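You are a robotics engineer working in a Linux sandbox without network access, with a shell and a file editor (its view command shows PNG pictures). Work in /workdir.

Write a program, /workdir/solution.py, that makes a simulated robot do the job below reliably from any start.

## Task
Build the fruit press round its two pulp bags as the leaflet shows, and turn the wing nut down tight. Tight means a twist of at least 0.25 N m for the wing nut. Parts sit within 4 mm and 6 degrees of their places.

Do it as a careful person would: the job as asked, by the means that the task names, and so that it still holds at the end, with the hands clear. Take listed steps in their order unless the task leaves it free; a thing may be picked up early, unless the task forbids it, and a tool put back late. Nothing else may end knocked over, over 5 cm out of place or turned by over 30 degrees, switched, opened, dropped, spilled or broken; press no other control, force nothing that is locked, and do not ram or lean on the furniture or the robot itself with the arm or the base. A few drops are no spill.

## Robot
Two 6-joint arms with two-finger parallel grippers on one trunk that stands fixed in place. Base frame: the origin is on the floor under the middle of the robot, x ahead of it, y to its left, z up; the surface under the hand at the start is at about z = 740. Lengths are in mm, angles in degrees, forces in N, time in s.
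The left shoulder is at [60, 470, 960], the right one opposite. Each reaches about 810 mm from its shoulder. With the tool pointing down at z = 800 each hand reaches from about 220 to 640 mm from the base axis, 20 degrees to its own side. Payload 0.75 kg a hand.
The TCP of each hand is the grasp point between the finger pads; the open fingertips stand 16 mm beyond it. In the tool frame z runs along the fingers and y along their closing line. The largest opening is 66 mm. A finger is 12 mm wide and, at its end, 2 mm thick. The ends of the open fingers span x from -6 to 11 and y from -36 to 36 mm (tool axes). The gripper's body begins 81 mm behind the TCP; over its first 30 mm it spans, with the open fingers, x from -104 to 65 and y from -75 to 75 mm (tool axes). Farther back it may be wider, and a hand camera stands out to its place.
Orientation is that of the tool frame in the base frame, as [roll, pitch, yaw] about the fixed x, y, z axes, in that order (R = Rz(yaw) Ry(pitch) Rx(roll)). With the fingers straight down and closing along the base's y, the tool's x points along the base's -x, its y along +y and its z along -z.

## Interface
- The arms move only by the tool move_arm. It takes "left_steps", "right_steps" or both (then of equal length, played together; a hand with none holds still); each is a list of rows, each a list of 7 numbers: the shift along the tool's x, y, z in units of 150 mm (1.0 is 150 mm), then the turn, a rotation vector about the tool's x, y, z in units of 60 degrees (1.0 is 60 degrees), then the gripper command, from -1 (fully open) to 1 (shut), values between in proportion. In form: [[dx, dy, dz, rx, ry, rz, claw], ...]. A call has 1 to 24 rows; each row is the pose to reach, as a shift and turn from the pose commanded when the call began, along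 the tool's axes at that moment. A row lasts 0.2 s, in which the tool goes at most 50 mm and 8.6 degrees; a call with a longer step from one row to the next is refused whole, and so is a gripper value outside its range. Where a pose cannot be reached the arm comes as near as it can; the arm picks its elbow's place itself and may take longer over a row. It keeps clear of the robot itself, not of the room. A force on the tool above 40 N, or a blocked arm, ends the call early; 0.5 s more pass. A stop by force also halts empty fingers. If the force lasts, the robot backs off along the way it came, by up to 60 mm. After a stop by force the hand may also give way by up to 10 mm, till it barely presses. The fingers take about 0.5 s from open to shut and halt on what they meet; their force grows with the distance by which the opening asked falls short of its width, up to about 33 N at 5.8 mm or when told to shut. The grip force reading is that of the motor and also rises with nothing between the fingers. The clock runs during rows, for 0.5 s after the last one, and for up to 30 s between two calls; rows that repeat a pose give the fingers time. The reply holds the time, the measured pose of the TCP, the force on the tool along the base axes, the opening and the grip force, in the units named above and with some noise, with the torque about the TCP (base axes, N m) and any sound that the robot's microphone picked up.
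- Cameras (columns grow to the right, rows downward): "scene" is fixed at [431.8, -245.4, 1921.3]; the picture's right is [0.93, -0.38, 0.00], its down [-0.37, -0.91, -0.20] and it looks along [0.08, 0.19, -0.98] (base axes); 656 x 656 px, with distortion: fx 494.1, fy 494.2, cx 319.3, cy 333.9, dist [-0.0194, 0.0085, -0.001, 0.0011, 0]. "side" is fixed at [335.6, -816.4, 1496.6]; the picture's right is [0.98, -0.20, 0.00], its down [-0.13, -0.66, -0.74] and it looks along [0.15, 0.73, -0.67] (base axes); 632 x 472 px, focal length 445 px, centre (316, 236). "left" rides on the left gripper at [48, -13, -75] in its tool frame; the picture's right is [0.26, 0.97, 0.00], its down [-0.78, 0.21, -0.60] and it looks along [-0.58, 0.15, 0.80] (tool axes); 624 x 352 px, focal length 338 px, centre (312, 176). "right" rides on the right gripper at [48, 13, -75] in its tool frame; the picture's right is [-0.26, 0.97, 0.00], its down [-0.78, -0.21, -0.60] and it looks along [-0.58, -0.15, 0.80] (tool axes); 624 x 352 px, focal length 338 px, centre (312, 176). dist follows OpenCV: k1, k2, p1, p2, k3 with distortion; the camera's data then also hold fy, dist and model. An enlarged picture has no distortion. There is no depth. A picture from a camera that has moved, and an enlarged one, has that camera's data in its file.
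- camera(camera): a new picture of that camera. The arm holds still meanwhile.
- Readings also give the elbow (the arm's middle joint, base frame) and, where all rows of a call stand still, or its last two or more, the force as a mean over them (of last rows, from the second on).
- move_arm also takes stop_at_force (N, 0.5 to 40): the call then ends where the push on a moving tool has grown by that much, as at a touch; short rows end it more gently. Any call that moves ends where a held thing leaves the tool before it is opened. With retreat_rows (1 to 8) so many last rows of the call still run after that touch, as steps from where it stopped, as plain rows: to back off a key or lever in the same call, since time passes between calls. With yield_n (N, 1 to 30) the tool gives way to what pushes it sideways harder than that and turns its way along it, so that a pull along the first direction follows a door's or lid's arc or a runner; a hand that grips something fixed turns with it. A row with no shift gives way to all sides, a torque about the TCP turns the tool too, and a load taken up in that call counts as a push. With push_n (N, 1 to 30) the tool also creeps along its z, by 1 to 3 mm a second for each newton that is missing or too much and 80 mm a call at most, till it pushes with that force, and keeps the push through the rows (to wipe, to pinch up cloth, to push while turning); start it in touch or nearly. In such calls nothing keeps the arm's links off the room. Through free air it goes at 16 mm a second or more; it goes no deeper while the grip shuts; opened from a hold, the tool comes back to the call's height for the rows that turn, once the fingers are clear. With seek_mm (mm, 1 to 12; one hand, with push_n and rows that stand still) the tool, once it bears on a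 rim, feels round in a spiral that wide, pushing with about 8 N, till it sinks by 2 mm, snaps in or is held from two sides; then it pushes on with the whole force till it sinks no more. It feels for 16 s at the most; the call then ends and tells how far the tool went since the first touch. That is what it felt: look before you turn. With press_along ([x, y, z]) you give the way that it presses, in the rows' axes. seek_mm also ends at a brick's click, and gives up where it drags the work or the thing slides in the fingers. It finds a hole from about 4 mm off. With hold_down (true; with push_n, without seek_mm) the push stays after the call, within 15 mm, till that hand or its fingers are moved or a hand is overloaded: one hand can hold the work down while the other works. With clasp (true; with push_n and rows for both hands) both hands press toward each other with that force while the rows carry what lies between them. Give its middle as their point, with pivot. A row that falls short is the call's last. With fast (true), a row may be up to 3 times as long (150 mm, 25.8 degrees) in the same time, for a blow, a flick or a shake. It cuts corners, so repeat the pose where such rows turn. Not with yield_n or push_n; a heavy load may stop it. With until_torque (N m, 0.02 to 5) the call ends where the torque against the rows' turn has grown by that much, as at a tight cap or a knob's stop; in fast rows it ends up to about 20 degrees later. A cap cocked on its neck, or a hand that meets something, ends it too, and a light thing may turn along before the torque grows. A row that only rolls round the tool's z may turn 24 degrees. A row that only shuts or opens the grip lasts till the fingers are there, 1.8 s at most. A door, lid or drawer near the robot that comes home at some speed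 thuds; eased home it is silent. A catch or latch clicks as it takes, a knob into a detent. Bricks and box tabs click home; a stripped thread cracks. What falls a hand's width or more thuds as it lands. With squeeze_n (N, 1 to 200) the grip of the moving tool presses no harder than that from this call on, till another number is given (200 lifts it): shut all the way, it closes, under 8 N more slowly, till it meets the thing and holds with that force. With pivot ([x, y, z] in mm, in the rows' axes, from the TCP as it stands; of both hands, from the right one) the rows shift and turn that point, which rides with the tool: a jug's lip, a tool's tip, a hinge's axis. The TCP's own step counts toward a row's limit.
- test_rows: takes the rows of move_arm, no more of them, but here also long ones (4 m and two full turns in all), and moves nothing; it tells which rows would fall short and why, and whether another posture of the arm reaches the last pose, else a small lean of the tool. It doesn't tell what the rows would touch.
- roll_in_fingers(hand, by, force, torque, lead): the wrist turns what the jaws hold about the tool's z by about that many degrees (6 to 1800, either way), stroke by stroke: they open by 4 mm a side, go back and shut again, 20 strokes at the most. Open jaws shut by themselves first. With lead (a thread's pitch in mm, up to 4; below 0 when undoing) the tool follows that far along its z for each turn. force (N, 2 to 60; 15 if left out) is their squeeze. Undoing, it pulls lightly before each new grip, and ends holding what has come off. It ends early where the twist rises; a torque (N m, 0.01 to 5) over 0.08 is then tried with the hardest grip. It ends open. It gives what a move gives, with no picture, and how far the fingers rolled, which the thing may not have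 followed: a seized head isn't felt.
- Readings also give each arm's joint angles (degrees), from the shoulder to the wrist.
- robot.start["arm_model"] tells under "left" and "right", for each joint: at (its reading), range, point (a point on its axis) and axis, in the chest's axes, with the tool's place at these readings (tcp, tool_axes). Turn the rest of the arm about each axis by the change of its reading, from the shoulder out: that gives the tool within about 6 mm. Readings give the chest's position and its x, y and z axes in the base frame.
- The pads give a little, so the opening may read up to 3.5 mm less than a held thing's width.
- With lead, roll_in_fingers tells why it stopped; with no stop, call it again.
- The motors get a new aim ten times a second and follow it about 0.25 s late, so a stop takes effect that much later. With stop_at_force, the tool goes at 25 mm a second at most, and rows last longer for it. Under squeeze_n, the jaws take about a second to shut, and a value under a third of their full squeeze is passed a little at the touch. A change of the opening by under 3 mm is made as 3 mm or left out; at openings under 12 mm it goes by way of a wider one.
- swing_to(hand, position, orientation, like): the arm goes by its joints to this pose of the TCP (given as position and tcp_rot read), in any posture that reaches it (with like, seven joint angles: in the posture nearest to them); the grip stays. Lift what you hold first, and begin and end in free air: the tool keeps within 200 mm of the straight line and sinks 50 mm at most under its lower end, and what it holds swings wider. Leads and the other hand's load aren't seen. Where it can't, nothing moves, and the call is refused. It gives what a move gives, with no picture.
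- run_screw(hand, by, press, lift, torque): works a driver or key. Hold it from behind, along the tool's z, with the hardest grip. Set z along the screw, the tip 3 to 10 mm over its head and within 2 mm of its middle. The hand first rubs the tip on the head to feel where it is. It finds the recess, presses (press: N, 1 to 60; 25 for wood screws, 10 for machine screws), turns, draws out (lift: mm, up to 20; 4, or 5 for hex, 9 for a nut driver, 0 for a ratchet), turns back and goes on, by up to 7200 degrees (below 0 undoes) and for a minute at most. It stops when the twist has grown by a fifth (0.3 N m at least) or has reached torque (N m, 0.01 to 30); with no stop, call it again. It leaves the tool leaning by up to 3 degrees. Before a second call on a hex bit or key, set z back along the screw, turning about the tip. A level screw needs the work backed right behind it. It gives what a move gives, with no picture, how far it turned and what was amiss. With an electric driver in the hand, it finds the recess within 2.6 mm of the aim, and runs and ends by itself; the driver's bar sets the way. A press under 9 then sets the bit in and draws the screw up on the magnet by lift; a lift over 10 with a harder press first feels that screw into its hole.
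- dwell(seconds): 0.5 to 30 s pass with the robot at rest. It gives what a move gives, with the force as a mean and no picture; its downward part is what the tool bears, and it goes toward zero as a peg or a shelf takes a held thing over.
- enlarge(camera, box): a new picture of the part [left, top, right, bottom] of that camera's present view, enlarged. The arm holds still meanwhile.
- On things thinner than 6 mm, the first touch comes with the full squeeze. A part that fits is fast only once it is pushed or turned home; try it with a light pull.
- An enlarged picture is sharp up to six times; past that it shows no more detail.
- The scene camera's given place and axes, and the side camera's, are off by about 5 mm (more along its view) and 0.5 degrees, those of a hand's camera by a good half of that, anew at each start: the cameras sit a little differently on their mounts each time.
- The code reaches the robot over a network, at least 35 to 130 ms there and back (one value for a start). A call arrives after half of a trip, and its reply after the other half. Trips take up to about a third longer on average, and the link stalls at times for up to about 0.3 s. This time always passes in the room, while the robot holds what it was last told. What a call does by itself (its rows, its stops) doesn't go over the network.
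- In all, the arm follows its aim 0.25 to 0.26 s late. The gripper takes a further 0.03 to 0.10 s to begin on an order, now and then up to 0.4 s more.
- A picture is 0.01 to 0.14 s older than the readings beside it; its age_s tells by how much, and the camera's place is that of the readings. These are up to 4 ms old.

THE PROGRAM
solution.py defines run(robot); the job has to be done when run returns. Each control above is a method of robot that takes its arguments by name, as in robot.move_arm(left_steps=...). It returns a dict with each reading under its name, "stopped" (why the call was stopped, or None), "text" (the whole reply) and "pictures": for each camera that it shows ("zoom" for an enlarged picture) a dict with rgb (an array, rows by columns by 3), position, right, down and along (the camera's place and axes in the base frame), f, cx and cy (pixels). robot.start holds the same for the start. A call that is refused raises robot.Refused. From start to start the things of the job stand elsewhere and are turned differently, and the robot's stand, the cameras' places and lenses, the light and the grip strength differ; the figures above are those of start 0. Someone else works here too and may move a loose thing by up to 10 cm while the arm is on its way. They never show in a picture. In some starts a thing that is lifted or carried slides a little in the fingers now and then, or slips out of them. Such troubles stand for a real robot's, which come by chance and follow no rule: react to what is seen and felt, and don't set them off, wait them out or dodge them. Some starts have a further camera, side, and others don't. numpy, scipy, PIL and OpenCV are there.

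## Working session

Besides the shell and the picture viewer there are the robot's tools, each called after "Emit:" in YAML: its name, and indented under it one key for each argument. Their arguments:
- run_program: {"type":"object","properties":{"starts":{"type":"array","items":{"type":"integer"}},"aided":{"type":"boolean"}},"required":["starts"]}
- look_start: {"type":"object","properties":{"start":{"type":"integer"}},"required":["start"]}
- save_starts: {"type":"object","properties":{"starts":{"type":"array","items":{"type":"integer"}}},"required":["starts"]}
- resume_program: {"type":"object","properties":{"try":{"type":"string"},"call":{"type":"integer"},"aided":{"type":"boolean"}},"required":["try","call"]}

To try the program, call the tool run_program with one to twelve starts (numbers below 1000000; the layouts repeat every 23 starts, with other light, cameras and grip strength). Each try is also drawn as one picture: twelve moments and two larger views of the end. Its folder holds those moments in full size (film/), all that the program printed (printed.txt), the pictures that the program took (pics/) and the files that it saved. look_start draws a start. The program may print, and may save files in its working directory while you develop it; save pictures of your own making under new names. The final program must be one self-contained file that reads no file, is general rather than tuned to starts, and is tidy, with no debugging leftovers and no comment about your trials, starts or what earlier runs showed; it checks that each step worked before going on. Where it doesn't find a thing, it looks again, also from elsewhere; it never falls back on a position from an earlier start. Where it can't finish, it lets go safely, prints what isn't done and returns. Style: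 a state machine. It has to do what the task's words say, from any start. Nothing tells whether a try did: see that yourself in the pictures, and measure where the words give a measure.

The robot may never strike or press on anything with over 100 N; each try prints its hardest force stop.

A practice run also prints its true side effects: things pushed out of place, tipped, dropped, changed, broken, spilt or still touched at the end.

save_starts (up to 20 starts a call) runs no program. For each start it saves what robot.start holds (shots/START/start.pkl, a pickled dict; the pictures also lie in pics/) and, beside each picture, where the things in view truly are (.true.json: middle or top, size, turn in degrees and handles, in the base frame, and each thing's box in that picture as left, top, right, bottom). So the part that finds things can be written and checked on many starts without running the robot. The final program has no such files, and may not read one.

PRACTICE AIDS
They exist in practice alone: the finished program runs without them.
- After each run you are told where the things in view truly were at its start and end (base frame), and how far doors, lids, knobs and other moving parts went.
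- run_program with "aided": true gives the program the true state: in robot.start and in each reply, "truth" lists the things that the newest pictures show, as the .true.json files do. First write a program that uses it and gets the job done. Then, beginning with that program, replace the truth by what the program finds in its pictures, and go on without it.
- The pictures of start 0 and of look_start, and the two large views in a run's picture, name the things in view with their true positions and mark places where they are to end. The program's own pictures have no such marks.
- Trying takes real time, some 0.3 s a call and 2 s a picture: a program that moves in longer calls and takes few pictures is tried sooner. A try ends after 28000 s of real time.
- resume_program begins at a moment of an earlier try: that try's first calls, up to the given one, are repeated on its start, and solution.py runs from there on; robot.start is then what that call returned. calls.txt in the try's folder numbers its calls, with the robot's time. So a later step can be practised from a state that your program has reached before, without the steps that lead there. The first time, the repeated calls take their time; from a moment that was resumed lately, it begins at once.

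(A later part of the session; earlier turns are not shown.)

```bash
cd /workdir; cat src/50_planner.py
```

```text
# ---------------------------------------------------------------- planning moves

# How far each finger stands off a part before taking it from the bench or the other hand, and after letting it go.
STAND_OFF, RECEIVING, LET_GO = 5.0, 8.0, 2.5
# What it costs if the other hand, or the same one, has to take a part anew.
PASSING, RETAKING = 5.0, 11.0
# Changes of the joints that raise the hand, and that draw it in toward the shoulder.
LIFT, FOLD = np.array([[0, -1.0, 0, 0, 0, 0], [0, -0.9, 1.6, 0, -0.7, 0]])


def comfort(q):
    """Zero for an easy posture, less near a straight elbow or wrist or a joint's end, -inf for none."""
    elbow, wrist = q[..., 2], np.abs(q[..., 4])
    spare = np.minimum(q - LOWEST, HIGHEST - q).min(-1)
    strain = np.maximum(45 - elbow, 0) / 7 + np.maximum(30 - wrist, 0) / 5 + np.maximum(15 - spare, 0) / 5
    return np.where((spare > 5) & (wrist > 12), -strain, -np.inf)


def postures(arm, tools):
    """The joint angles along short tool paths (path, stop) in both wrist postures, and each path's comfort."""
    q = arm.calibration.joints(tools)
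    return q, np.where((np.abs(np.diff(q, axis=1)) > 50).any((1, 3)), -np.inf, comfort(q).min(1))


def hand_room(tools, openings, obstacles, most=5.0):
    """How far a gripper is from the obstacles; its fingertips may brush the ground."""
    points = hand_points(tools, openings)
    ground = GROUND.gap(points, HAND_BALLS[:, 3], most).min(-1)
    return np.minimum(obstacles.gap(points, HAND_BALLS[:, 3], most).min(-1), 4 + 2 * ground)


def appraise(arm, tools, openings, obstacles):
    """A score for each short tool path (path, stop), with the joint angles at its first stop."""
    q, ease = postures(arm, tools)
    ease = ease - 0.002 * np.abs(np.nan_to_num(q[:, 0] - arm.q)).max(-1)
    openings, room = np.broadcast_to(openings, tools.shape[:2]), np.where(np.isfinite(ease).any(1), 5.0, 0.0)
    for stop in range(tools.shape[1]):
        live = room > 0
        room[live] = np.minimum(room[live], hand_room(tools[live, stop], openings[live, stop], obstacles))
    return np.where(room > 0, ease.max(1) + room, -np.inf), q[np.arange(len(q)), 0, ease.argmax(1)]


def ranked(scores, most):
    """The indices of the best finite scores."""
    order = np.argsort(-scores)[:most]
    return order[np.isfinite(scores[order])]


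class Way:
    """A way out of a tight spot: two shifts from it, and the joint angles at the spot and after each shift."""

    def __init__(self, shifts, q, score):
        self.shifts, self.q, self.score = shifts, q, score

    def outward(self, tool):
        return shift(self.shifts) @ tool


def way_out(arm, tool, q, opening, obstacles, liked, load=None, fit=lambda shifts: True):
    """The roomiest Way from a tool pose whose shifts are fit, in one of the liked directions if they are free;
    None if there is none."""
    posture, obstacles = int(q[4] < 0), obstacles + GROUND
    points, radii = hand_points(tool, opening), HAND_BALLS[:, 3]
    if load:
        points = np.vstack([points, apply(tool @ load.pose, load.kind.dots)])
        radii = np.append(radii, np.zeros(len(load.kind.dots)))
    sunk = np.minimum(obstacles.gap(points, radii, 0), 0)
    first_choice = [[35 * way, 70 * way] for way in unit(liked)]
    others = [[50 * way, 115 * way] for way in unit([*liked, *(AROUND[::2] + 3 * Z)])]
    others += [[35 * way, 70 * way] for way in unit([*(AROUND + 0.3 * Z), *(AROUND + 1.3 * Z)])]
    others += [[far * way + 2 * Z, (far + 10) * way + 56 * Z] for far in (28, 65) for way in AROUND]
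    for shifts in (np.array(first_choice), np.array(others)):
        first, last = shifts[:, :1], shifts[:, 1:]
        stops = np.hstack([first * [[0.15], [0.4], [0.7], [1]], first + (last - first) * [[0.3], [0.65], [1]]])
        angles, ease = postures(arm, shift(np.hstack([0 * first, stops])) @ tool)
        live = np.nonzero(np.isfinite(ease[:, posture]))[0]
        for stop in (1, 3):
            live = live[(obstacles.gap(points + stops[live, stop, None], radii, 0) - sunk).min(-1) > -1]
        gaps = (obstacles.gap(points + stops[live][:, :, None], radii, 25) - sunk).min(-1)
        wanted = 1 + 0.3 * np.linalg.norm(stops[live], axis=2)
        scores = 4 * (np.minimum(gaps / wanted, 1).mean(1) - 1) + 0.3 * ease[live, posture] - 0.2 * live / len(shifts)
        for i in ranked(np.where((gaps.min(1) > -1) & (gaps[:, -1] > 12), scores, -np.inf), 10):
            if fit(shifts[live[i]]):
                return Way(shifts[live[i]], angles[live[i], [0, 4, 7], posture], scores[i])
    return None


def passable(arm, corners, obstacles):
    """Whether the arm stays clear between postures; near the ends it may be as close as it is there."""
    q = np.vstack([np.linspace(a, b, int(np.abs(b - a).max() / 3) + 2) for a, b in zip(corners, corners[1:])])
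    room = arm.room(q, obstacles)
    along = np.append(0, np.cumsum(np.abs(np.diff(q, axis=0)) @ [8, 8, 6, 2, 3, 1]))
    needed = [end - 2 + 0.08 * np.maximum(far - 150, 0) for end, far in ((room[0], along), (room[-1], along[-1] - along))]
    return ((room >= np.minimum(26, np.minimum(*needed))).all() and ((q > LOWEST) & (q < HIGHEST)).all()
            and outreach(q).min() >= min(65, outreach(q[0]), outreach(q[-1])))


def clearings(arm, q, obstacles):
    """Postures near q, with more room, that the arm reaches without coming closer to anything."""
    steps = np.random.default_rng(0).normal(size=(90, 6)) * [7, 6, 9, 9, 9, 9] + 9 * LIFT
    room = arm.room(q + steps[:, None] * np.linspace(0, 1, 6)[:, None], obstacles, 60)
    return q + steps[ranked(np.where(room.min(1) > np.minimum(room[:, 0] - 2, 26), room.mean(1), -np.inf), 4)]


def hazard(arm, corners):
    """What is at stake if the load falls between postures: the more, the longer it is high up or off the mat."""
    q = np.vstack([np.linspace(a, b, 8) for a, b in zip(corners, corners[1:])])
    places = (arm.calibration.tool(q) @ arm.load.pose)[:, :3, 3]
    harm = places[:, 2] - MAT + 3 * (MAT_COLUMN.distance(places, 300) + 40).clip(0)
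    return harm[1:] @ np.linalg.norm(np.diff(places, axis=0), axis=1)


def route(arm, goal, obstacles):
    """Postures through which the arm can swing to the readings goal; None if none are found."""
    start, middle, random = arm.q, (arm.q + goal) / 2, np.random.default_rng(0)
    simple = [[], *([q + up * LIFT] for up in (8, 16, 28) for q in (start, goal, middle)),
              *([start + a * LIFT, goal + b * LIFT] for a, b in ((8, 8), (16, 16), (6, 20), (20, 6), (28, 28)))]
    if arm.load:
        simple += [[q + up * LIFT + near * FOLD, *last] for q in (start, middle) for up in (0, 7, 14) for near in (12, 25)
                   for last in ([], [goal + 7 * LIFT])]
        simple.sort(key=lambda vias: hazard(arm, [start, *vias, goal]))

    def detours():
        yield from simple
        ends = list(itertools.product(clearings(arm, start, obstacles), clearings(arm, goal, obstacles)))
        yield from ends
        for scatter in (0, 1, 1, 1):
            yield from ([a, middle + 25 * LIFT + scatter * random.normal(size=6) * [18, 12, 18, 25, 25, 25], b] for a, b in ends)

    return next(([*vias, goal] for vias in detours()
                 if all(abs(q[4]) > 12 for q in vias) and passable(arm, [start, *vias, goal], obstacles)), None)


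def viewpoint(arm, eyes, target, worth, obstacles, upright=0.0):
    """The readings for the best place of the arm's camera to look at a target. worth rates the eyes;
    upright is the merit of a picture in which tall things show between the fingers."""
    along = unit(target - eyes)
    right = unit(np.cross(along, Z + 0.01 * X))
    cameras = pose(np.stack([right, np.cross(along, right), along], -1), eyes)
    rolls = np.arange(0, 360, 20)
    q = arm.calibration.joints(cameras[:, None] @ turn(Z, rolls) @ inv(arm.calibration.mount))
    scores = comfort(q) - 0.01 * np.abs(np.nan_to_num(q - arm.q)).max(-1) - 2 * (q[..., 2] < 36)
    scores += upright * np.abs(heading(rolls)[:, :1])
    for eye, usable in enumerate(np.isfinite(scores).any((1, 2))):
        scores[eye] += worth(eyes[eye]) if usable else 0
    best = q.reshape(-1, 6)[ranked(scores.ravel(), 400)]
    for some in np.array_split(best, 10):
        for q in some[arm.room(some, obstacles + GROUND) > 24]:
            return q
    return None


# ---------------------------------------------------------------- planning grasps

class Grasps:
    """The tool's poses in a part's frame that take hold of it: poses[twin, grasp], with widths and merits."""

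    def __init__(self, kind):
        def frame(axis, middle):
            across = unit(np.cross(axis, np.roll(axis, 1)))
            return pose(np.column_stack([across, axis, np.cross(across, axis)]), middle)

        rows = [(frame(axis, middle) @ turn(Y, lean) @ turn(Z, flip) @ shift(-PAD - shallow * Z), width, merit - shallow / 2)
                for axis, middle, width, merit in kind.pinches
                for lean in range(0, 360, kind.lean) for flip in (0, 180) for shallow in (0, 3)]
        poses, widths, merits = map(np.array, zip(*rows))
        key = np.einsum("tgij,ij->tg", kind.twins[:, None] @ poses, np.sqrt(np.arange(2, 18)).reshape(4, 4)).min(0)
        keep = np.isin(np.arange(len(key)), np.unique(key.round(4), return_index=True)[1])
        keep &= kind.solids.gap(hand_points(poses, widths + 2 * STAND_OFF), HAND_BALLS[:, 3], 1).min(1) > 0
        keep &= kind.solids.distance(hand_points(poses, widths), 1).min(1) > -1.5
        if kind is BOARD:
            # Pinched off its middle, a board is a wedge, which fingers that lie along it do not hold.
            keep &= (np.abs(poses[:, 1] @ [*PAD, 1]) < 12) | (np.abs(poses[:, 0, 1]) < 0.9) | (np.abs(poses[:, 1, 2]) < 0.8)
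        self.poses, self.widths, self.merits = kind.twins[:, None] @ poses[keep], widths[keep], merits[keep]

    @staticmethod
    @functools.cache
    def of(kind):
        return Grasps(kind)


class Job:
    """A place for a part: any of some goals. entry: how high above it the part is still free. drops: the
    heights above it at which the part may be let go, with their merits. play: how far off it may be aimed."""

    def __init__(self, kind, goals, entry, drops, play):
        self.kind, self.goals, self.entry, self.drops, self.play = kind, goals.reshape(-1, 4, 4), entry, drops, play

    def at(self, T):
        return Job(self.kind, T @ self.goals, self.entry, self.drops, self.play)

    @property
    def middle(self):
        return self.goals[0, :3, 3]

    @property
    def poised(self):
        return self.entry + 4

    def appraise(self, arm, tools, widths, drop, obstacles):
        """Scores and joint angles for the tool poses that hold the part at a goal, letting go at the height drop."""
        heights = [drop, drop, self.poised, (drop + self.poised) / 2][:3 + (self.poised - drop > 40)]
        openings = np.reshape(widths, (-1, 1)) + 2 * LET_GO * (np.arange(len(heights)) == 0)
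        return appraise(arm, shift(np.outer(heights, Z)) @ tools[:, None], openings, obstacles)

    def values(self, arm, obstacles):
        """How good each of the kind's grasps is for this job."""
        grasps = Grasps.of(self.kind)
        tools = (self.goals[:, None, None] @ grasps.poses).reshape(-1, 4, 4)
        widths, values = np.resize(grasps.widths, len(tools)), np.full(len(tools), -np.inf)
        for drop, merit in self.drops:
            left = values < merit + 3
            values[left] = np.maximum(values[left], self.appraise(arm, tools[left], widths[left], drop, obstacles)[0] + merit)
        return values.reshape(-1, len(grasps.widths)).max(0) + grasps.merits


class Taking:
    """How an arm takes a part: the tool in the part's frame as it comes (approach) and once the jaws have
    squared the part (grasp), the opening before and the width after, and the way in. taker is the arm
    that is to take the part anew before it goes into the press, if any."""

    def __init__(self, arm, part, approach, grasp, opening, width, q, score, taker=None):
        self.arm, self.part, self.approach, self.grasp = arm, part, approach, grasp
        self.opening, self.width, self.q, self.score, self.taker = opening, width, q, score, taker
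        self.way = None

    @property
    def tool(self):
        return self.part.pose @ self.approach

    @property
    def leaning(self):
        """Whether the jaws come far more tilted than the faces that they take."""
        return abs(self.part.pose[2] @ (self.grasp - self.approach)[:, 1]) > 0.3

    def find_way(self, obstacles):
        """Plans a way in on which the hand's camera has the part in view."""
        def in_view(shifts):
            return min(self.arm.sight(tool, self.opening, self.part, obstacles) for tool in shift(shifts) @ self.tool) >= 10

        self.way = way_out(self.arm, self.tool, self.q, self.opening, obstacles + self.part.solids, backward(self.tool),
                           fit=in_view)
        return self.way is not None


class Putting:
    """How an arm sets a part down: the goal, the height of letting go, and the ways in and out."""

    def __init__(self, goal, drop, way_in, way_back, score):
        self.goal, self.drop, self.way_in, self.way_back, self.score = goal, drop, way_in, way_back, score
        self.sweep = [*way_in.q, *way_back.q]


def pointing(azimuths, pitch, flip):
    """Tool orientations that point inward from some azimuths, pitched down, with the closing line level."""
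    return turn(Z, azimuths) @ turn(Y, -90 - pitch) @ turn(Z, flip)


def backward(tool):
    """The directions in which open fingers best come and go; the first keeps the work in the camera's view."""
    return [0.35 * tool[:3, 0] - tool[:3, 2], -tool[:3, 2], Z]


def plan_putting(arm, load, width, job, obstacles):
    """The best Putting for a load as it is held; None if there is none."""
    goals, options = (job.goals[:, None] @ load.kind.twins).reshape(-1, 4, 4), []
    for drop, merit in job.drops:
        scores, q = job.appraise(arm, goals @ inv(load.pose), width, drop, obstacles)
        options += [(scores[i] + merit, goals[i], drop, q[i]) for i in ranked(scores, 3)]
    for score, goal, drop, q in sorted(options, key=lambda option: -option[0])[:5]:
        low, high = shift([drop * Z, job.poised * Z]) @ goal @ inv(load.pose)
        way_in = way_out(arm, high, q, width, obstacles, [Z], load)
        way_back = way_in and way_out(arm, low, q, width + 2 * LET_GO, obstacles + load.kind.solids.at(goal), backward(low))
        if way_back:
            return Putting(goal, drop, way_in, way_back, score + way_in.score)
    return None


def laying(arm, kind, rest, obstacles):
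    """A Job that lays a part on any free spot of the mat, as in the pose rest."""
    spots = np.array(list(itertools.product(range(-170, 70, 45), SIDE[arm.hand] * np.arange(150, 400, 45), [0])))
    goals = (shift(spots)[:, None] @ turn(Z, np.arange(0, 360, 30)) @ rest).reshape(-1, 4, 4)
    points = apply(goals, kind.outline)
    room = np.where(GROUND.distance(points * [1, 1, 0] + (MAT - 1) * Z, 1).max(1) < 0, obstacles.distance(points).min(1), 0)
    return Job(kind, goals[np.argsort(-room)[:max(12, min(120, (room > 25).sum()))]], 8, [(0, 0), (4, -2), (8, -6)], 3.0)


def over_mat(arm, ys, zs):
    """Spots between the robot and the press from which a part would fall onto the mat; ys are from the robot's middle."""
    trunk = apply(arm.calibration.base, 330 * X[None])[0]
    return np.array(list(itertools.product(max(trunk[0], -185) + np.array([0, 45]), trunk[1] + np.array(ys), zs)))


def plan_passing(giver, load, width, taker, values, obstacles):
    """Where a giver holds its load for the taker (readings), and the taker's Taking; None if there is no way."""
    grasps = Grasps.of(load.kind)
    twin, index = np.nonzero(np.broadcast_to(values > values.max() - 6, grasps.poses.shape[:2]))
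    tools, openings = load.pose @ grasps.poses[twin, index], grasps.widths[index] + 2 * RECEIVING
    hand, room = finger_solids(width + 2 * STAND_OFF) + HAND_SOLID, np.full(len(tools), 8.0)
    for back, away in ((0, 0), (25, 0), (0, 25), (60, 0), (0, 60)):
        live = room > 2
        points = hand_points(shift(away * Z) @ tools[live] @ shift(-back * Z), openings[live])
        room[live] = np.minimum(room[live], hand.gap(points, HAND_BALLS[:, 3], 8).min(1))
    worth = np.where(room > 2, values[index] + 0.6 * room - 2 * tools[:, 2, 2], -np.inf)

    spots = over_mat(giver, (-70, 0, 70), (920, 1000))
    turns = (turn(Z, -SIDE[giver.hand] * np.arange(-20, 141, 20))[:, None, None]
             @ turn(Y, np.arange(60, 181, 20))[:, None] @ turn(Z, np.arange(0, 360, 30))).reshape(-1, 4, 4)
    holds = shift(np.resize(spots, (len(turns) + 1, 3))[np.random.default_rng(0).permutation(len(turns))]) @ turns
    holds = holds @ shift(-load.middle)
    q_giver, ease = postures(giver, holds[:, None] @ shift([0 * Z, -60 * Z]))
    ease = ease - 0.006 * np.abs(np.nan_to_num(q_giver[:, 0] - giver.q)).max(-1)
    good = ranked(ease.max(1), len(holds))
    good = good[(hand_room(holds[good], width, obstacles, 25) > 24)
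                & (obstacles.distance(apply(holds[good] @ load.pose, load.kind.outline), 30).min(1) > 25)]
    holds, q_giver, ease = holds[good], q_giver[good, 0, ease[good].argmax(1)], ease[good].max(1)

    for i in ranked(worth, 40)[::4]:
        scores, q_taker = appraise(taker, holds[:, None] @ tools[i] @ shift([0 * Z, -60 * Z]), openings[i], obstacles.grown(15))
        scores = scores + ease - 0.002 * holds[:, 2, 3]
        for k in ranked(scores, 3):
            grasp = grasps.poses[twin[i], index[i]]
            taking = Taking(taker, Part(load.kind, holds[k] @ load.pose), grasp, grasp, openings[i],
                            grasps.widths[index[i]], q_taker[k], values[index[i]])
            if taking.find_way(obstacles + giver.solids(q_giver[k], width)):
                return q_giver[k], taking
    return None


def plan_lending(giver, load, width, taker, values, obstacles):
    """A passing after which the giver can take the part back with a grasp of good value; None if there is none."""
    passing = plan_passing(giver, load, width, taker, Grasps.of(load.kind).merits, obstacles)
    lent = passing and Part(load.kind, inv(passing[1].grasp))
    return passing if passing and plan_passing(taker, lent, passing[1].width, giver, values, obstacles) else None


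def plan_showing(arm, obstacles):
    """Two tool poses in free air in which the scene camera sees a load from the side, and the readings at the first."""
    spots = over_mat(arm, SIDE[arm.hand] * np.array([20, 120]), (1040, 1090))
    turns = turn(Z, -SIDE[arm.hand] * np.arange(0, 91, 30))[:, None, None] @ turn(Y, 100) @ turn(
        Z, np.array([(90, 40), (90, 140), (-90, -40), (-90, -140)]))
    paths = (shift(spots)[:, None, None, None] @ turns).reshape(-1, 2, 4, 4)
    scores, q = appraise(arm, paths, arm.opening, obstacles)
    scores = scores + obstacles.distance(paths[:, 0, :3, 3], 130) / 10
    if not np.isfinite(scores.max()):
        raise Trouble(f"the {arm.hand} arm has no room to show what it holds")
    return paths[scores.argmax()], q[scores.argmax()]


def fallen(part):
    """Whether a part is a bag that lies on its flat or its round side, where it is too wide for the jaws."""
    return part.kind is BAG and abs(part.pose[2, 2]) < 0.4 and abs(part.pose[2, 0]) > 0.75


def pinned(part, obstacles):
    """Whether something lies on a part or stands over it."""
    points = apply(part.pose, part.kind.dots)
    sunk = np.minimum(obstacles.distance(points, 0), 0)
    return (obstacles.distance(points + 9 * Z, 0) - sunk).min() < -2


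def pick_options(arm, part, obstacles, yaw, lean, stand_off):
    """For each grasp of a part, the best way to come at it: score, tool pose, twin, opening and joint angles.

    The hand comes turned about the vertical by yaw, and leaning toward its shoulder by lean.
    """
    grasps, skew = Grasps.of(part.kind), np.hypot(yaw, lean)
    tools = part.pose @ grasps.poses
    if skew:
        outward = part.middle - arm.shoulder
        pinches = tools @ shift(PAD)
        pinches[..., :3, :3] = rot(lean * unit(np.cross(outward, Z))) @ rot(yaw * Z) @ pinches[..., :3, :3]
        tools, obstacles = pinches @ shift(-PAD), obstacles + part.solids
    openings = np.minimum(grasps.widths + 2 * stand_off + 0.5 * skew, FULL_OPENING)
    scores, q = appraise(arm, tools.reshape(-1, 1, 4, 4) @ shift([0 * Z, -25 * Z]),
                         np.tile(openings, len(tools))[:, None], obstacles)
    scores = scores.reshape(tools.shape[:2])
    best = scores.argmax(0), np.arange(len(openings))
    return (scores[best] - 0.12 * abs(yaw) - 0.2 * abs(lean), tools[best], grasps.poses[best],
            openings, q.reshape(tools.shape[:2] + (6,))[best])


SQUARE = [(0, 0, STAND_OFF)]
ASKEW = [(0, 0, 3)] + [(yaw, lean, 3) for yaw in (0, -13, 13, -26, 26) for lean in (0, 12, 24, -12, -24) if yaw or lean]


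def likeness(tools, others):
    """How many of the other tool poses are much like each of the tools."""
    return sum((np.linalg.norm(tools[..., :3, 3] - T[:3, 3], axis=-1) < 20) & (np.abs(tools[..., :3, 1] @ T[:3, 1]) > 0.9)
               & (tools[..., :3, 2] @ T[:3, 2] > 0.95) for T in others)


def plan_picking(arms, parts, job, values, surroundings, failures, styles):
    """The best Taking of one of the parts that lets the job be done, if need be by way of the other hand
    or by taking the part anew with the same one.

    values[arm] rates the grasps for the job; surroundings(part) gives the obstacles without that part;
    failures are tool poses that did not work. Parts beside the press go first, while they can be got at.
    """
    grasps, options, best = Grasps.of(job.kind), [], max(value.max() for value in values.values())
    for part, (arm, other), style in itertools.product(parts, (arms, arms[::-1]), styles):
        if np.linalg.norm(part.middle - arm.shoulder) > 830 or fallen(part):
            continue
        obstacles = surroundings(part)
        scores, tools, squared, openings, q = pick_options(arm, part, obstacles, *style)
        beside = np.hypot(*part.middle[:2]) < 200 and part.middle[0] > -60
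        scores = scores + 12 * min(part.quality, 0.62) - 10 * pinned(part, obstacles) - 7 * likeness(tools, failures) + 6 * beside
        for taker, total in ((None, scores + values[arm]),
                             (other, scores + grasps.merits + values[other].max() - PASSING),
                             (arm, scores + grasps.merits + best - RETAKING)):
            options += [Taking(arm, part, inv(part.pose) @ tools[i], squared[i], openings[i], grasps.widths[i], q[i],
                               total[i], taker) for i in ranked(total, 18)[::3]]
    for taking in sorted(options, key=lambda taking: -taking.score)[:40]:
        arm, taker, obstacles = taking.arm, taking.taker, surroundings(taking.part)
        load = Part(job.kind, inv(taking.grasp))
        then = laying(arm, job.kind, job.kind.rests[0], obstacles) if taker is arm else job
        if (taking.find_way(obstacles)
                and way_out(arm, taking.tool, taking.q, taking.width, obstacles, [Z], Part(job.kind, inv(taking.approach)))
                and (plan_passing(arm, load, taking.width, taker, values[taker], obstacles) if taker not in (None, arm)
                     else plan_putting(arm, load, taking.width, then, obstacles))):
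            return taking
    return None


def plan_taking(*task):
    """A square Taking if there is a good one, else the better of that and a skewed one."""
    square = plan_picking(*task, SQUARE)
    if square and square.score > 3:
        return square
    return max(filter(None, (square, plan_picking(*task, ASKEW))), key=lambda taking: taking.score, default=None)
```

```bash
cd /workdir; cat src/70_skills.py
```

```text
# ---------------------------------------------------------------- handling parts

# How far off a part may be at first and at worst: on the bench, in the other hand, in the jaws, in the press.
ON_BENCH = (2.5, 2.5, 2, 2.5, 2.5, 3), (10, 10, 4, 6, 6, 12)
OFFERED = (2, 2, 2, 2.5, 2.5, 2.5), (6, 6, 6, 10, 10, 10)
IN_JAWS = (2.5, 1.5, 2.5, 3, 4, 3), (7, 3, 7, 9, 18, 9)
JUST_SEEN = (1.5, 1.5, 1.5, 1.5, 2, 1.5), (5, 3, 5, 5, 15, 5)
IN_PLACE = (2, 2, 2, 2, 2, 3), (7, 7, 14, 10, 10, 10)
# A bag shows only its top in the press, but stands upright there.
UPRIGHT = (3, 3, 2, 0.3, 0.3, 4), IN_PLACE[1]
# How far off a part may be that has slipped in the jaws.
ASTRAY = (8, 2, 8, 5, 7, 5)
# How far a bag drifts away from the hand as it drops into the press.
DRIFT = 1.2
# The parts that can be shifted once they lie in the press, and the misfit up to which a part sits well.
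SHIFTABLE, WELL = (BAG, BOARD, BLOCK), 0.7


def in_place(part):
    return UPRIGHT if part.kind is BAG else IN_PLACE


def check_hold(arm):
    """Makes sure that the load is still between the jaws."""
    if arm.opening < 4:
        kind = arm.load.kind
        arm.hold(None)
        raise Trouble(f"the {kind.name} has left the {arm.hand} hand")


def close_in(cell, taking, sigmas, cover):
    """From the outer end of its way in, an arm comes up to the part, measuring it as it goes.
    The farther the part seems to be from where it was, the more clearly it has to show."""
    arm, part, views = taking.arm, taking.part, []
    guess, obstacles = Part(part.kind, part.pose), cell.obstacles(part)
    for offset in taking.way.shifts[::-1]:
        arm.glide(shift(offset) @ taking.tool)
        views.append(arm.picture(cover))
        views[-1].doubt = Calibration.SCATTER
        seen = cell.measure(guess, views, shift(guess.middle), *sigmas, obstacles)
        found = seen.quality > CLEAR_FIT + np.interp(np.linalg.norm(seen.middle - guess.middle), (10, 20), (0, 0.2))
        if found:
            part.pose = seen.pose
    if not found:
        raise Trouble(f"the {part.kind.name} is not where it was")
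    if (obstacles + cover).gap(hand_points(taking.tool, taking.opening), HAND_BALLS[:, 3], 0).min() < -4:
        raise Trouble(f"the {part.kind.name} lies otherwise than it seemed")
    arm.settle(shift(taking.way.shifts[0]) @ taking.tool, PAD, 3.0, 3, 1.0)
    if arm.bears:
        raise Trouble(f"the {arm.hand} hand meets something above the {part.kind.name}")
    arm.glide(taking.tool, pace=10)


def take(cell, taking, sigmas, cover):
    """An arm closes in on the part and grips it. The jaws may roll a stave onto its other side."""
    arm, part = taking.arm, taking.part
    close_in(cell, taking, sigmas, cover)
    arm.settle(taking.tool, PAD, 1.5, 2)
    if np.linalg.norm(arm.miss(taking.tool, PAD)) > 9:
        raise Trouble(f"the {arm.hand} hand meets something on its way to the {part.kind.name}")
    grasp = inv(part.pose) @ arm.tool
    arm.set_jaws(0)
    arm.width = taking.width
    if part.kind is STAVE and abs(arm.opening - arm.width) > 10:
        grasp, taking.grasp, arm.width = turn(Z, 90) @ grasp, turn(Z, 90) @ taking.grasp, 40 - arm.width
    if not -8 < arm.opening - arm.width < 9:
        raise Trouble(f"the {arm.hand} hand did not get hold of the {part.kind.name}")
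    arm.hold(Part(part.kind, inv(grasp)))


def load_views(cell, arm):
    """Views of the load from the hand's own camera and from the scene camera."""
    check_hold(arm)
    other = cell.other(arm).solids()
    views = [arm.picture(other), cell.zoom(arm.held.middle, 120, (arm.solids() + other).grown(3))]
    views[0].doubt, views[1].doubt = np.zeros((6, 6)), 4 * views[1].doubt
    return views


def seat(arm, T):
    """Notes that the load is at the world pose T."""
    arm.load.pose, arm.width = inv(arm.tool) @ T, max(arm.width, arm.opening + 1)
    # A block's two sides differ by less than a picture shows; the opening tells which one the jaws hold.
    if arm.load.kind is BLOCK and (arm.opening > 22.1) != (abs(arm.load.pose[1, 2]) > 0.7):
        arm.load.pose = arm.load.pose @ turn(Y, 90)


def look_in_hand(cell, arm, grasp=None):
    """Finds how the load sits in the jaws, which may have squared it to a grasp.
    Tells whether it shows clearly, and much as it was when they shut."""
    views, before = load_views(cell, arm), arm.load.pose
    expected = Part(arm.load.kind, arm.tool @ (before if grasp is None else inv(grasp)))
    seen = cell.measure(expected, views, arm.tool @ shift(PAD), *IN_JAWS, Solids())
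    seat(arm, seen.pose if seen.quality > CLEAR_FIT else expected.pose)
    return seen.quality > CLEAR_FIT and gone(arm.tool @ before, seen.pose) < 12


def examine(cell, arm):
    """Holds the load out in two postures, and finds it however it has swivelled or slid in the jaws."""
    cell.park(cell.other(arm))
    tools, q = plan_showing(arm, cell.obstacles())
    cell.travel(arm, q)
    views = []
    for tool in tools:
        before = arm.tool
        arm.glide(tool, spin=7)
        for view in views:
            view.move(arm.tool @ inv(before))
        views += load_views(cell, arm)
    kind, pad = arm.load.kind, arm.tool @ shift(PAD)
    fits = {angle: Fit(kind.edges, pad @ turn(Y, angle) @ inv(pad) @ arm.held.pose, views, pad, spread(ASTRAY),
                       body=kind.core).solve((6, 4, 3, 2), count=480, keep=2) for angle in range(-180, 180, 15)}
    worth = {fit: fit.merit - 0.2 * fit.count - abs(angle) / 25 for angle, fit in fits.items()
             if HAND_SOLID.distance(apply(inv(arm.tool) @ fit.pose, kind.dots), 0).min() > -3}
    best = max(worth, key=worth.get, default=None)
    if not best or best.quality < CLEAR_FIT * kind.contrast:
        raise Trouble(f"the {kind.name} does not show clearly in the hand")
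    seat(arm, best.pose)


def back_off(cell, arm, liked, extra=Solids()):
    """Moves an arm, with its load, out of a tight spot."""
    way = way_out(arm, arm.tool, arm.q, arm.opening, cell.obstacles() + extra, liked, arm.load)
    try:
        arm.glide(*(way.outward(arm.tool) if way else [shift(50 * unit(liked[0])) @ arm.tool]))
    except OutOfReach:
        arm.swing(arm.q + 7 * LIFT)


def work_loose(cell, arm):
    """Pulls gently on a stave that may be jammed upright, and rocks it about its foot till it comes up."""
    held, angles = arm.held, np.arange(-24, 25, 4)
    axis, foot = held.pose[:3, 1], held.middle - 48 * Z
    tools = shift(foot) @ turn(axis, angles) @ shift(-foot) @ arm.tool
    q = arm.calibration.joints(tools)[:, int(arm.q[4] < 0)]
    barred = ~np.isfinite(comfort(q)) | (arm.room(np.nan_to_num(q), bodies(cell.loose + cell.built)) < 2)
    ends = [len(angles) // 2 + way * max(np.append(barred[len(angles) // 2::way], True).argmax() - 1, 0) for way in (1, -1)]
    forces = 10 * Z + np.outer((4, -4, 0), np.cross(axis, Z))
    arm.glide(shift(4 * Z) @ arm.tool, forces=forces[-1])
    for _ in range(30):
        risen = arm.held.middle[2] - held.middle[2]
        if risen > 26:
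            break
        arm.glide(*shift(risen * Z) @ tools[[*ends, len(angles) // 2]], forces=forces)


def lift(cell, arm):
    """Lifts the load off the bench; lets go of it if it is stuck. A stave can be jammed between two sockets."""
    held = arm.held
    try:
        if held.kind is STAVE and abs(held.pose[2, 2]) > 0.9 and 3 < RACK_SOLID.distance(held.middle - 48 * Z) < 20:
            work_loose(cell, arm)
        back_off(cell, arm, [Z])
    except Trouble as trouble:
        arm.glide(arm.tool, free=False)
        arm.hold(None)
        raise Trouble(f"the {held.kind.name} does not come up: {trouble}") from trouble


def pick(cell, taking):
    """Picks a part up; tells whether it sits in the jaws as planned."""
    arm = taking.arm
    arm.set_jaws(taking.opening)
    cell.travel(arm, taking.way.q[-1], taking.way.q)
    take(cell, taking, ON_BENCH, cell.other(arm).solids())
    cell.loose.remove(taking.part)
    lift(cell, arm)
    return look_in_hand(cell, arm, taking.grasp)


def hover(cell, nudge, sigmas):
    """Brings the fingertips to just off the part."""
    arm = nudge.arm
    arm.set_jaws(nudge.opening)
    cell.travel(arm, nudge.way.q[-1], nudge.way.q)
    close_in(cell, nudge, sigmas, cell.other(arm).solids())
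    arm.settle(nudge.tool, FINGERTIP, 1.5, 2)


def drag(nudge, stroke, tolerance):
    """Touches the part and makes a stroke bit by bit, then aims farther till the fingertips have got there.
    Gives up where they slip down off the part, or fall far behind."""
    arm, force = nudge.arm, -Z * (4 if unit(nudge.touch)[2] < -0.5 else 1)
    touching = shift(nudge.touch) @ nudge.tool
    arm.glide(touching, pace=6, forces=force)
    start, lead, bits = arm.tool, 0 * Z, int(np.linalg.norm(stroke) / 20) + 1
    for bit in range(1, bits + 10):
        if arm.miss(touching, FINGERTIP)[2] < -9:
            break
        there = shift(stroke * min(bit / bits, 1)) @ start
        arm.glide(shift(lead) @ there, pace=6 if bit <= bits else 50, forces=force)
        miss = arm.miss(there, FINGERTIP) * [1, 1, 0]
        if np.linalg.norm(lead - miss) > 40 or (bit >= bits and np.linalg.norm(miss) < tolerance):
            break
        lead = lead - miss.clip(-10, 10) * (bit >= bits)
    arm.glide(arm.tool, forces=force)
    arm.glide(arm.tool, shift(-nudge.touch) @ arm.tool, forces=0 * Z)


def nudge_part(cell, nudge):
    """Slides a part along the bench, or stands it up."""
    arm, part = nudge.arm, nudge.part
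    change, axes = nudge.outcome @ inv(part.pose), [unit(nudge.stroke), -Z]
    hover(cell, nudge, ON_BENCH)
    if nudge.tips:
        arm.glide(*shift(nudge.touch + TIPPING[:, :2] @ axes) @ nudge.tool, pace=7.5, forces=TIPPING[:, 2:] @ axes)
    else:
        drag(nudge, nudge.stroke, min(np.linalg.norm(nudge.stroke) / 5, 6))
    part.pose, part.quality = change @ part.pose, 0.0
    back_off(cell, arm, backward(arm.tool))


def adjust(cell, nudge, goal):
    """Drags a part in the press to its goal."""
    hover(cell, nudge, in_place(nudge.part))
    tip = apply(nudge.tool, FINGERTIP[None])
    drag(nudge, (apply(goal @ inv(nudge.part.pose), tip) - tip)[0] * [1, 1, 0], 0.8)
    back_off(cell, nudge.arm, backward(nudge.arm.tool))


def hand_over(cell, giver, q, taking):
    """The giver holds its load out at the readings q, and the other arm takes it; tells whether it sits as planned."""
    taker = taking.arm
    if giver.room(q, taker.solids()) < 25:
        cell.park(taker)
    cell.travel(giver, q)
    giver.glide(giver.calibration.tool(q))
    if not look_in_hand(cell, giver):
        raise Trouble(f"the {giver.load.kind.name} has moved in the hand")
    taking.part.pose = giver.held.pose
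    taker.set_jaws(taking.opening)
    if not cell.go(taker, taking.way.q[-1]):
        raise Trouble(f"the {taker.hand} arm finds no way to the other hand")
    try:
        take(cell, taking, OFFERED, giver.solids())
    finally:
        giver.load.pose = inv(giver.tool) @ taking.part.pose
    giver.hold(None)
    giver.set_jaws(giver.width + 2 * STAND_OFF)
    back_off(cell, giver, backward(giver.tool)[1:], taker.solids() + taker.held.solids)
    taker.glide(taker.tool)
    return look_in_hand(cell, taker, taking.grasp)


def measure_load(cell, arm, sigmas):
    """Finds the load next to the press, so that the arm's readings tell where it is."""
    check_hold(arm)
    views = cell.press_views(arm.held.solids)
    seen = cell.measure(arm.held, views, arm.tool @ shift(PAD), *sigmas, cell.cover)
    if seen.quality < CLEAR_FIT:
        raise Trouble(f"the {seen.kind.name} does not show clearly in the hand")
    arm.load.pose = inv(arm.tool) @ seen.pose


def let_go(arm, putting):
    arm.hold(None)
    arm.set_jaws(arm.width + 2 * LET_GO)
    arm.glide(*putting.way_back.outward(arm.tool))


def put(cell, arm, job, putting, placed):
    """From the outer end of its way in, an arm sets the load into its place, trying again where it catches,
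    and lets it go; placed is the part there."""
    kind, other, place = job.kind, cell.other(arm), inv(cell.press) @ putting.goal
    foot = -np.ptp(apply(place, kind.corners)[:, 2]) / 2 * place[2, :3]

    def tool_at(height, offset=0.0):
        return shift(height * Z + offset) @ cell.press @ place @ inv(arm.load.pose)

    def load_point(point):
        return apply(arm.load.pose, point[None])[0]

    sweep, poised = putting.sweep, Part(kind, shift(job.poised * Z) @ putting.goal)
    edges = poised.edges.points
    cell.watch(other, edges[np.argsort(edges[:, 2])[:2 * len(edges) // 3]][::2],
               cell.cover + arm.solids(arm.joints(tool_at(job.poised), sweep[0])),
               Solids.union(arm.solids(q) for q in sweep) + poised.solids + arm.held.solids)
    arm.glide(tool_at(job.poised + 4, putting.way_in.shifts[1]))
    planned = arm.load.pose
    measure_load(cell, arm, IN_JAWS)
    if gone(planned, arm.load.pose) > 10:
        raise Trouble(f"the {kind.name} has moved in the hand")
    arm.glide(tool_at(job.poised + 4, putting.way_in.shifts[0]), tool_at(job.poised + 4))
    first = max(job.entry - 12, putting.drop)
    for attempt in range(6):
        measure_load(cell, arm, JUST_SEEN)
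        dither = 0.4 * attempt * heading(137 * attempt)
        arm.glide(tool_at(job.poised, dither))
        arm.settle(tool_at(job.poised, dither), load_point(foot), job.play)
        heights = np.linspace(first, putting.drop, 1 + int(np.ceil((first - putting.drop) / 45)))
        if all(arm.lower(tool_at(height, dither), load_point(foot)) for height in heights):
            measure_load(cell, arm, JUST_SEEN)
            miss = arm.miss(tool_at(putting.drop), load_point(foot))
            if miss[2] < 4 and np.hypot(*miss[:2]) < 4:
                if kind is BAG:
                    arm.settle(tool_at(putting.drop, -DRIFT * unit(arm.tool[:3, 2] * [1, 1, 0])), load_point(foot), 1.0, 2)
                placed.pose = cell.press @ place
                return let_go(arm, putting)
        arm.glide(tool_at(job.poised + 4), free=False)
    raise Trouble(f"the {kind.name} does not go into its place")


def lay_down(cell, arm):
    """Sets the load on a free spot of the mat: handily if it can, else as it hangs under the hand."""
    kind = arm.load.kind
    hanging = kind.resting(-arm.load.pose[2, :3])
    for rest in (kind.rests[0], hanging, *kind.rests[1:3], shift(15 * Z) @ hanging):
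        job = laying(arm, kind, rest, cell.obstacles())
        putting = plan_putting(arm, arm.load, arm.width, job, cell.obstacles())
        if putting:
            break
    else:
        raise Trouble(f"the {kind.name} cannot be laid down as it is held")
    tool = putting.goal @ inv(arm.load.pose)
    cell.travel(arm, putting.way_in.q[-1], putting.way_in.q)
    poised = shift(job.poised * Z) @ tool
    arm.glide(*putting.way_in.outward(poised)[::-1], poised)
    arm.glide(shift(putting.drop * Z) @ tool, pace=7, free=False)
    laid = Part(kind, shift(putting.goal[2, 3] * Z - arm.held.middle[2] * Z) @ arm.held.pose)
    cell.loose.append(laid)
    let_go(arm, putting)
    return laid


def misfit(seen, goal):
    """How far a part is off its goal, in units of what is allowed: along the level, and out of it.
    Heights show least well, and a ring may have any turn."""
    x, y, z, roll, pitch, yaw = twist(shift(-goal[:3, 3]) @ seen.pose @ pose(goal[:3, :3].T))
    yaw = 0 if seen.kind in (SLEEVE, HOOP, NUT) else abs(yaw)
    return max(np.hypot(x, y) / 4, yaw / 6), max((abs(z) - 0.7) / 4, np.hypot(roll, pitch) / 6)


def inspect(cell, part):
    """The part as it sits at or near its place in the press. While it does not seem to sit well,
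    each arm in turn takes a closer look."""
    place = inv(cell.press) @ part.pose
    others = turn(Z, np.array([30, 60, 90, 120, 150])) if part.kind is NUT else np.zeros((0, 4, 4))
    for arm in (None, *sorted(cell.arms, key=lambda arm: -arm.tool[0, 3])):
        if arm:
            cell.park(cell.other(arm), part.solids)
            cell.watch(arm, part.edges.points[::2], cell.cover, Solids(), part.solids)
        views = cell.press_views(part.solids)
        part.pose = cell.press @ place
        seen = cell.measure(part, views, shift(part.middle), *in_place(part), cell.cover, part.pose @ others)
        if seen.quality > CLEAR_FIT and max(misfit(seen, part.pose)) < (1 if arm else WELL):
            break
    return seen
```

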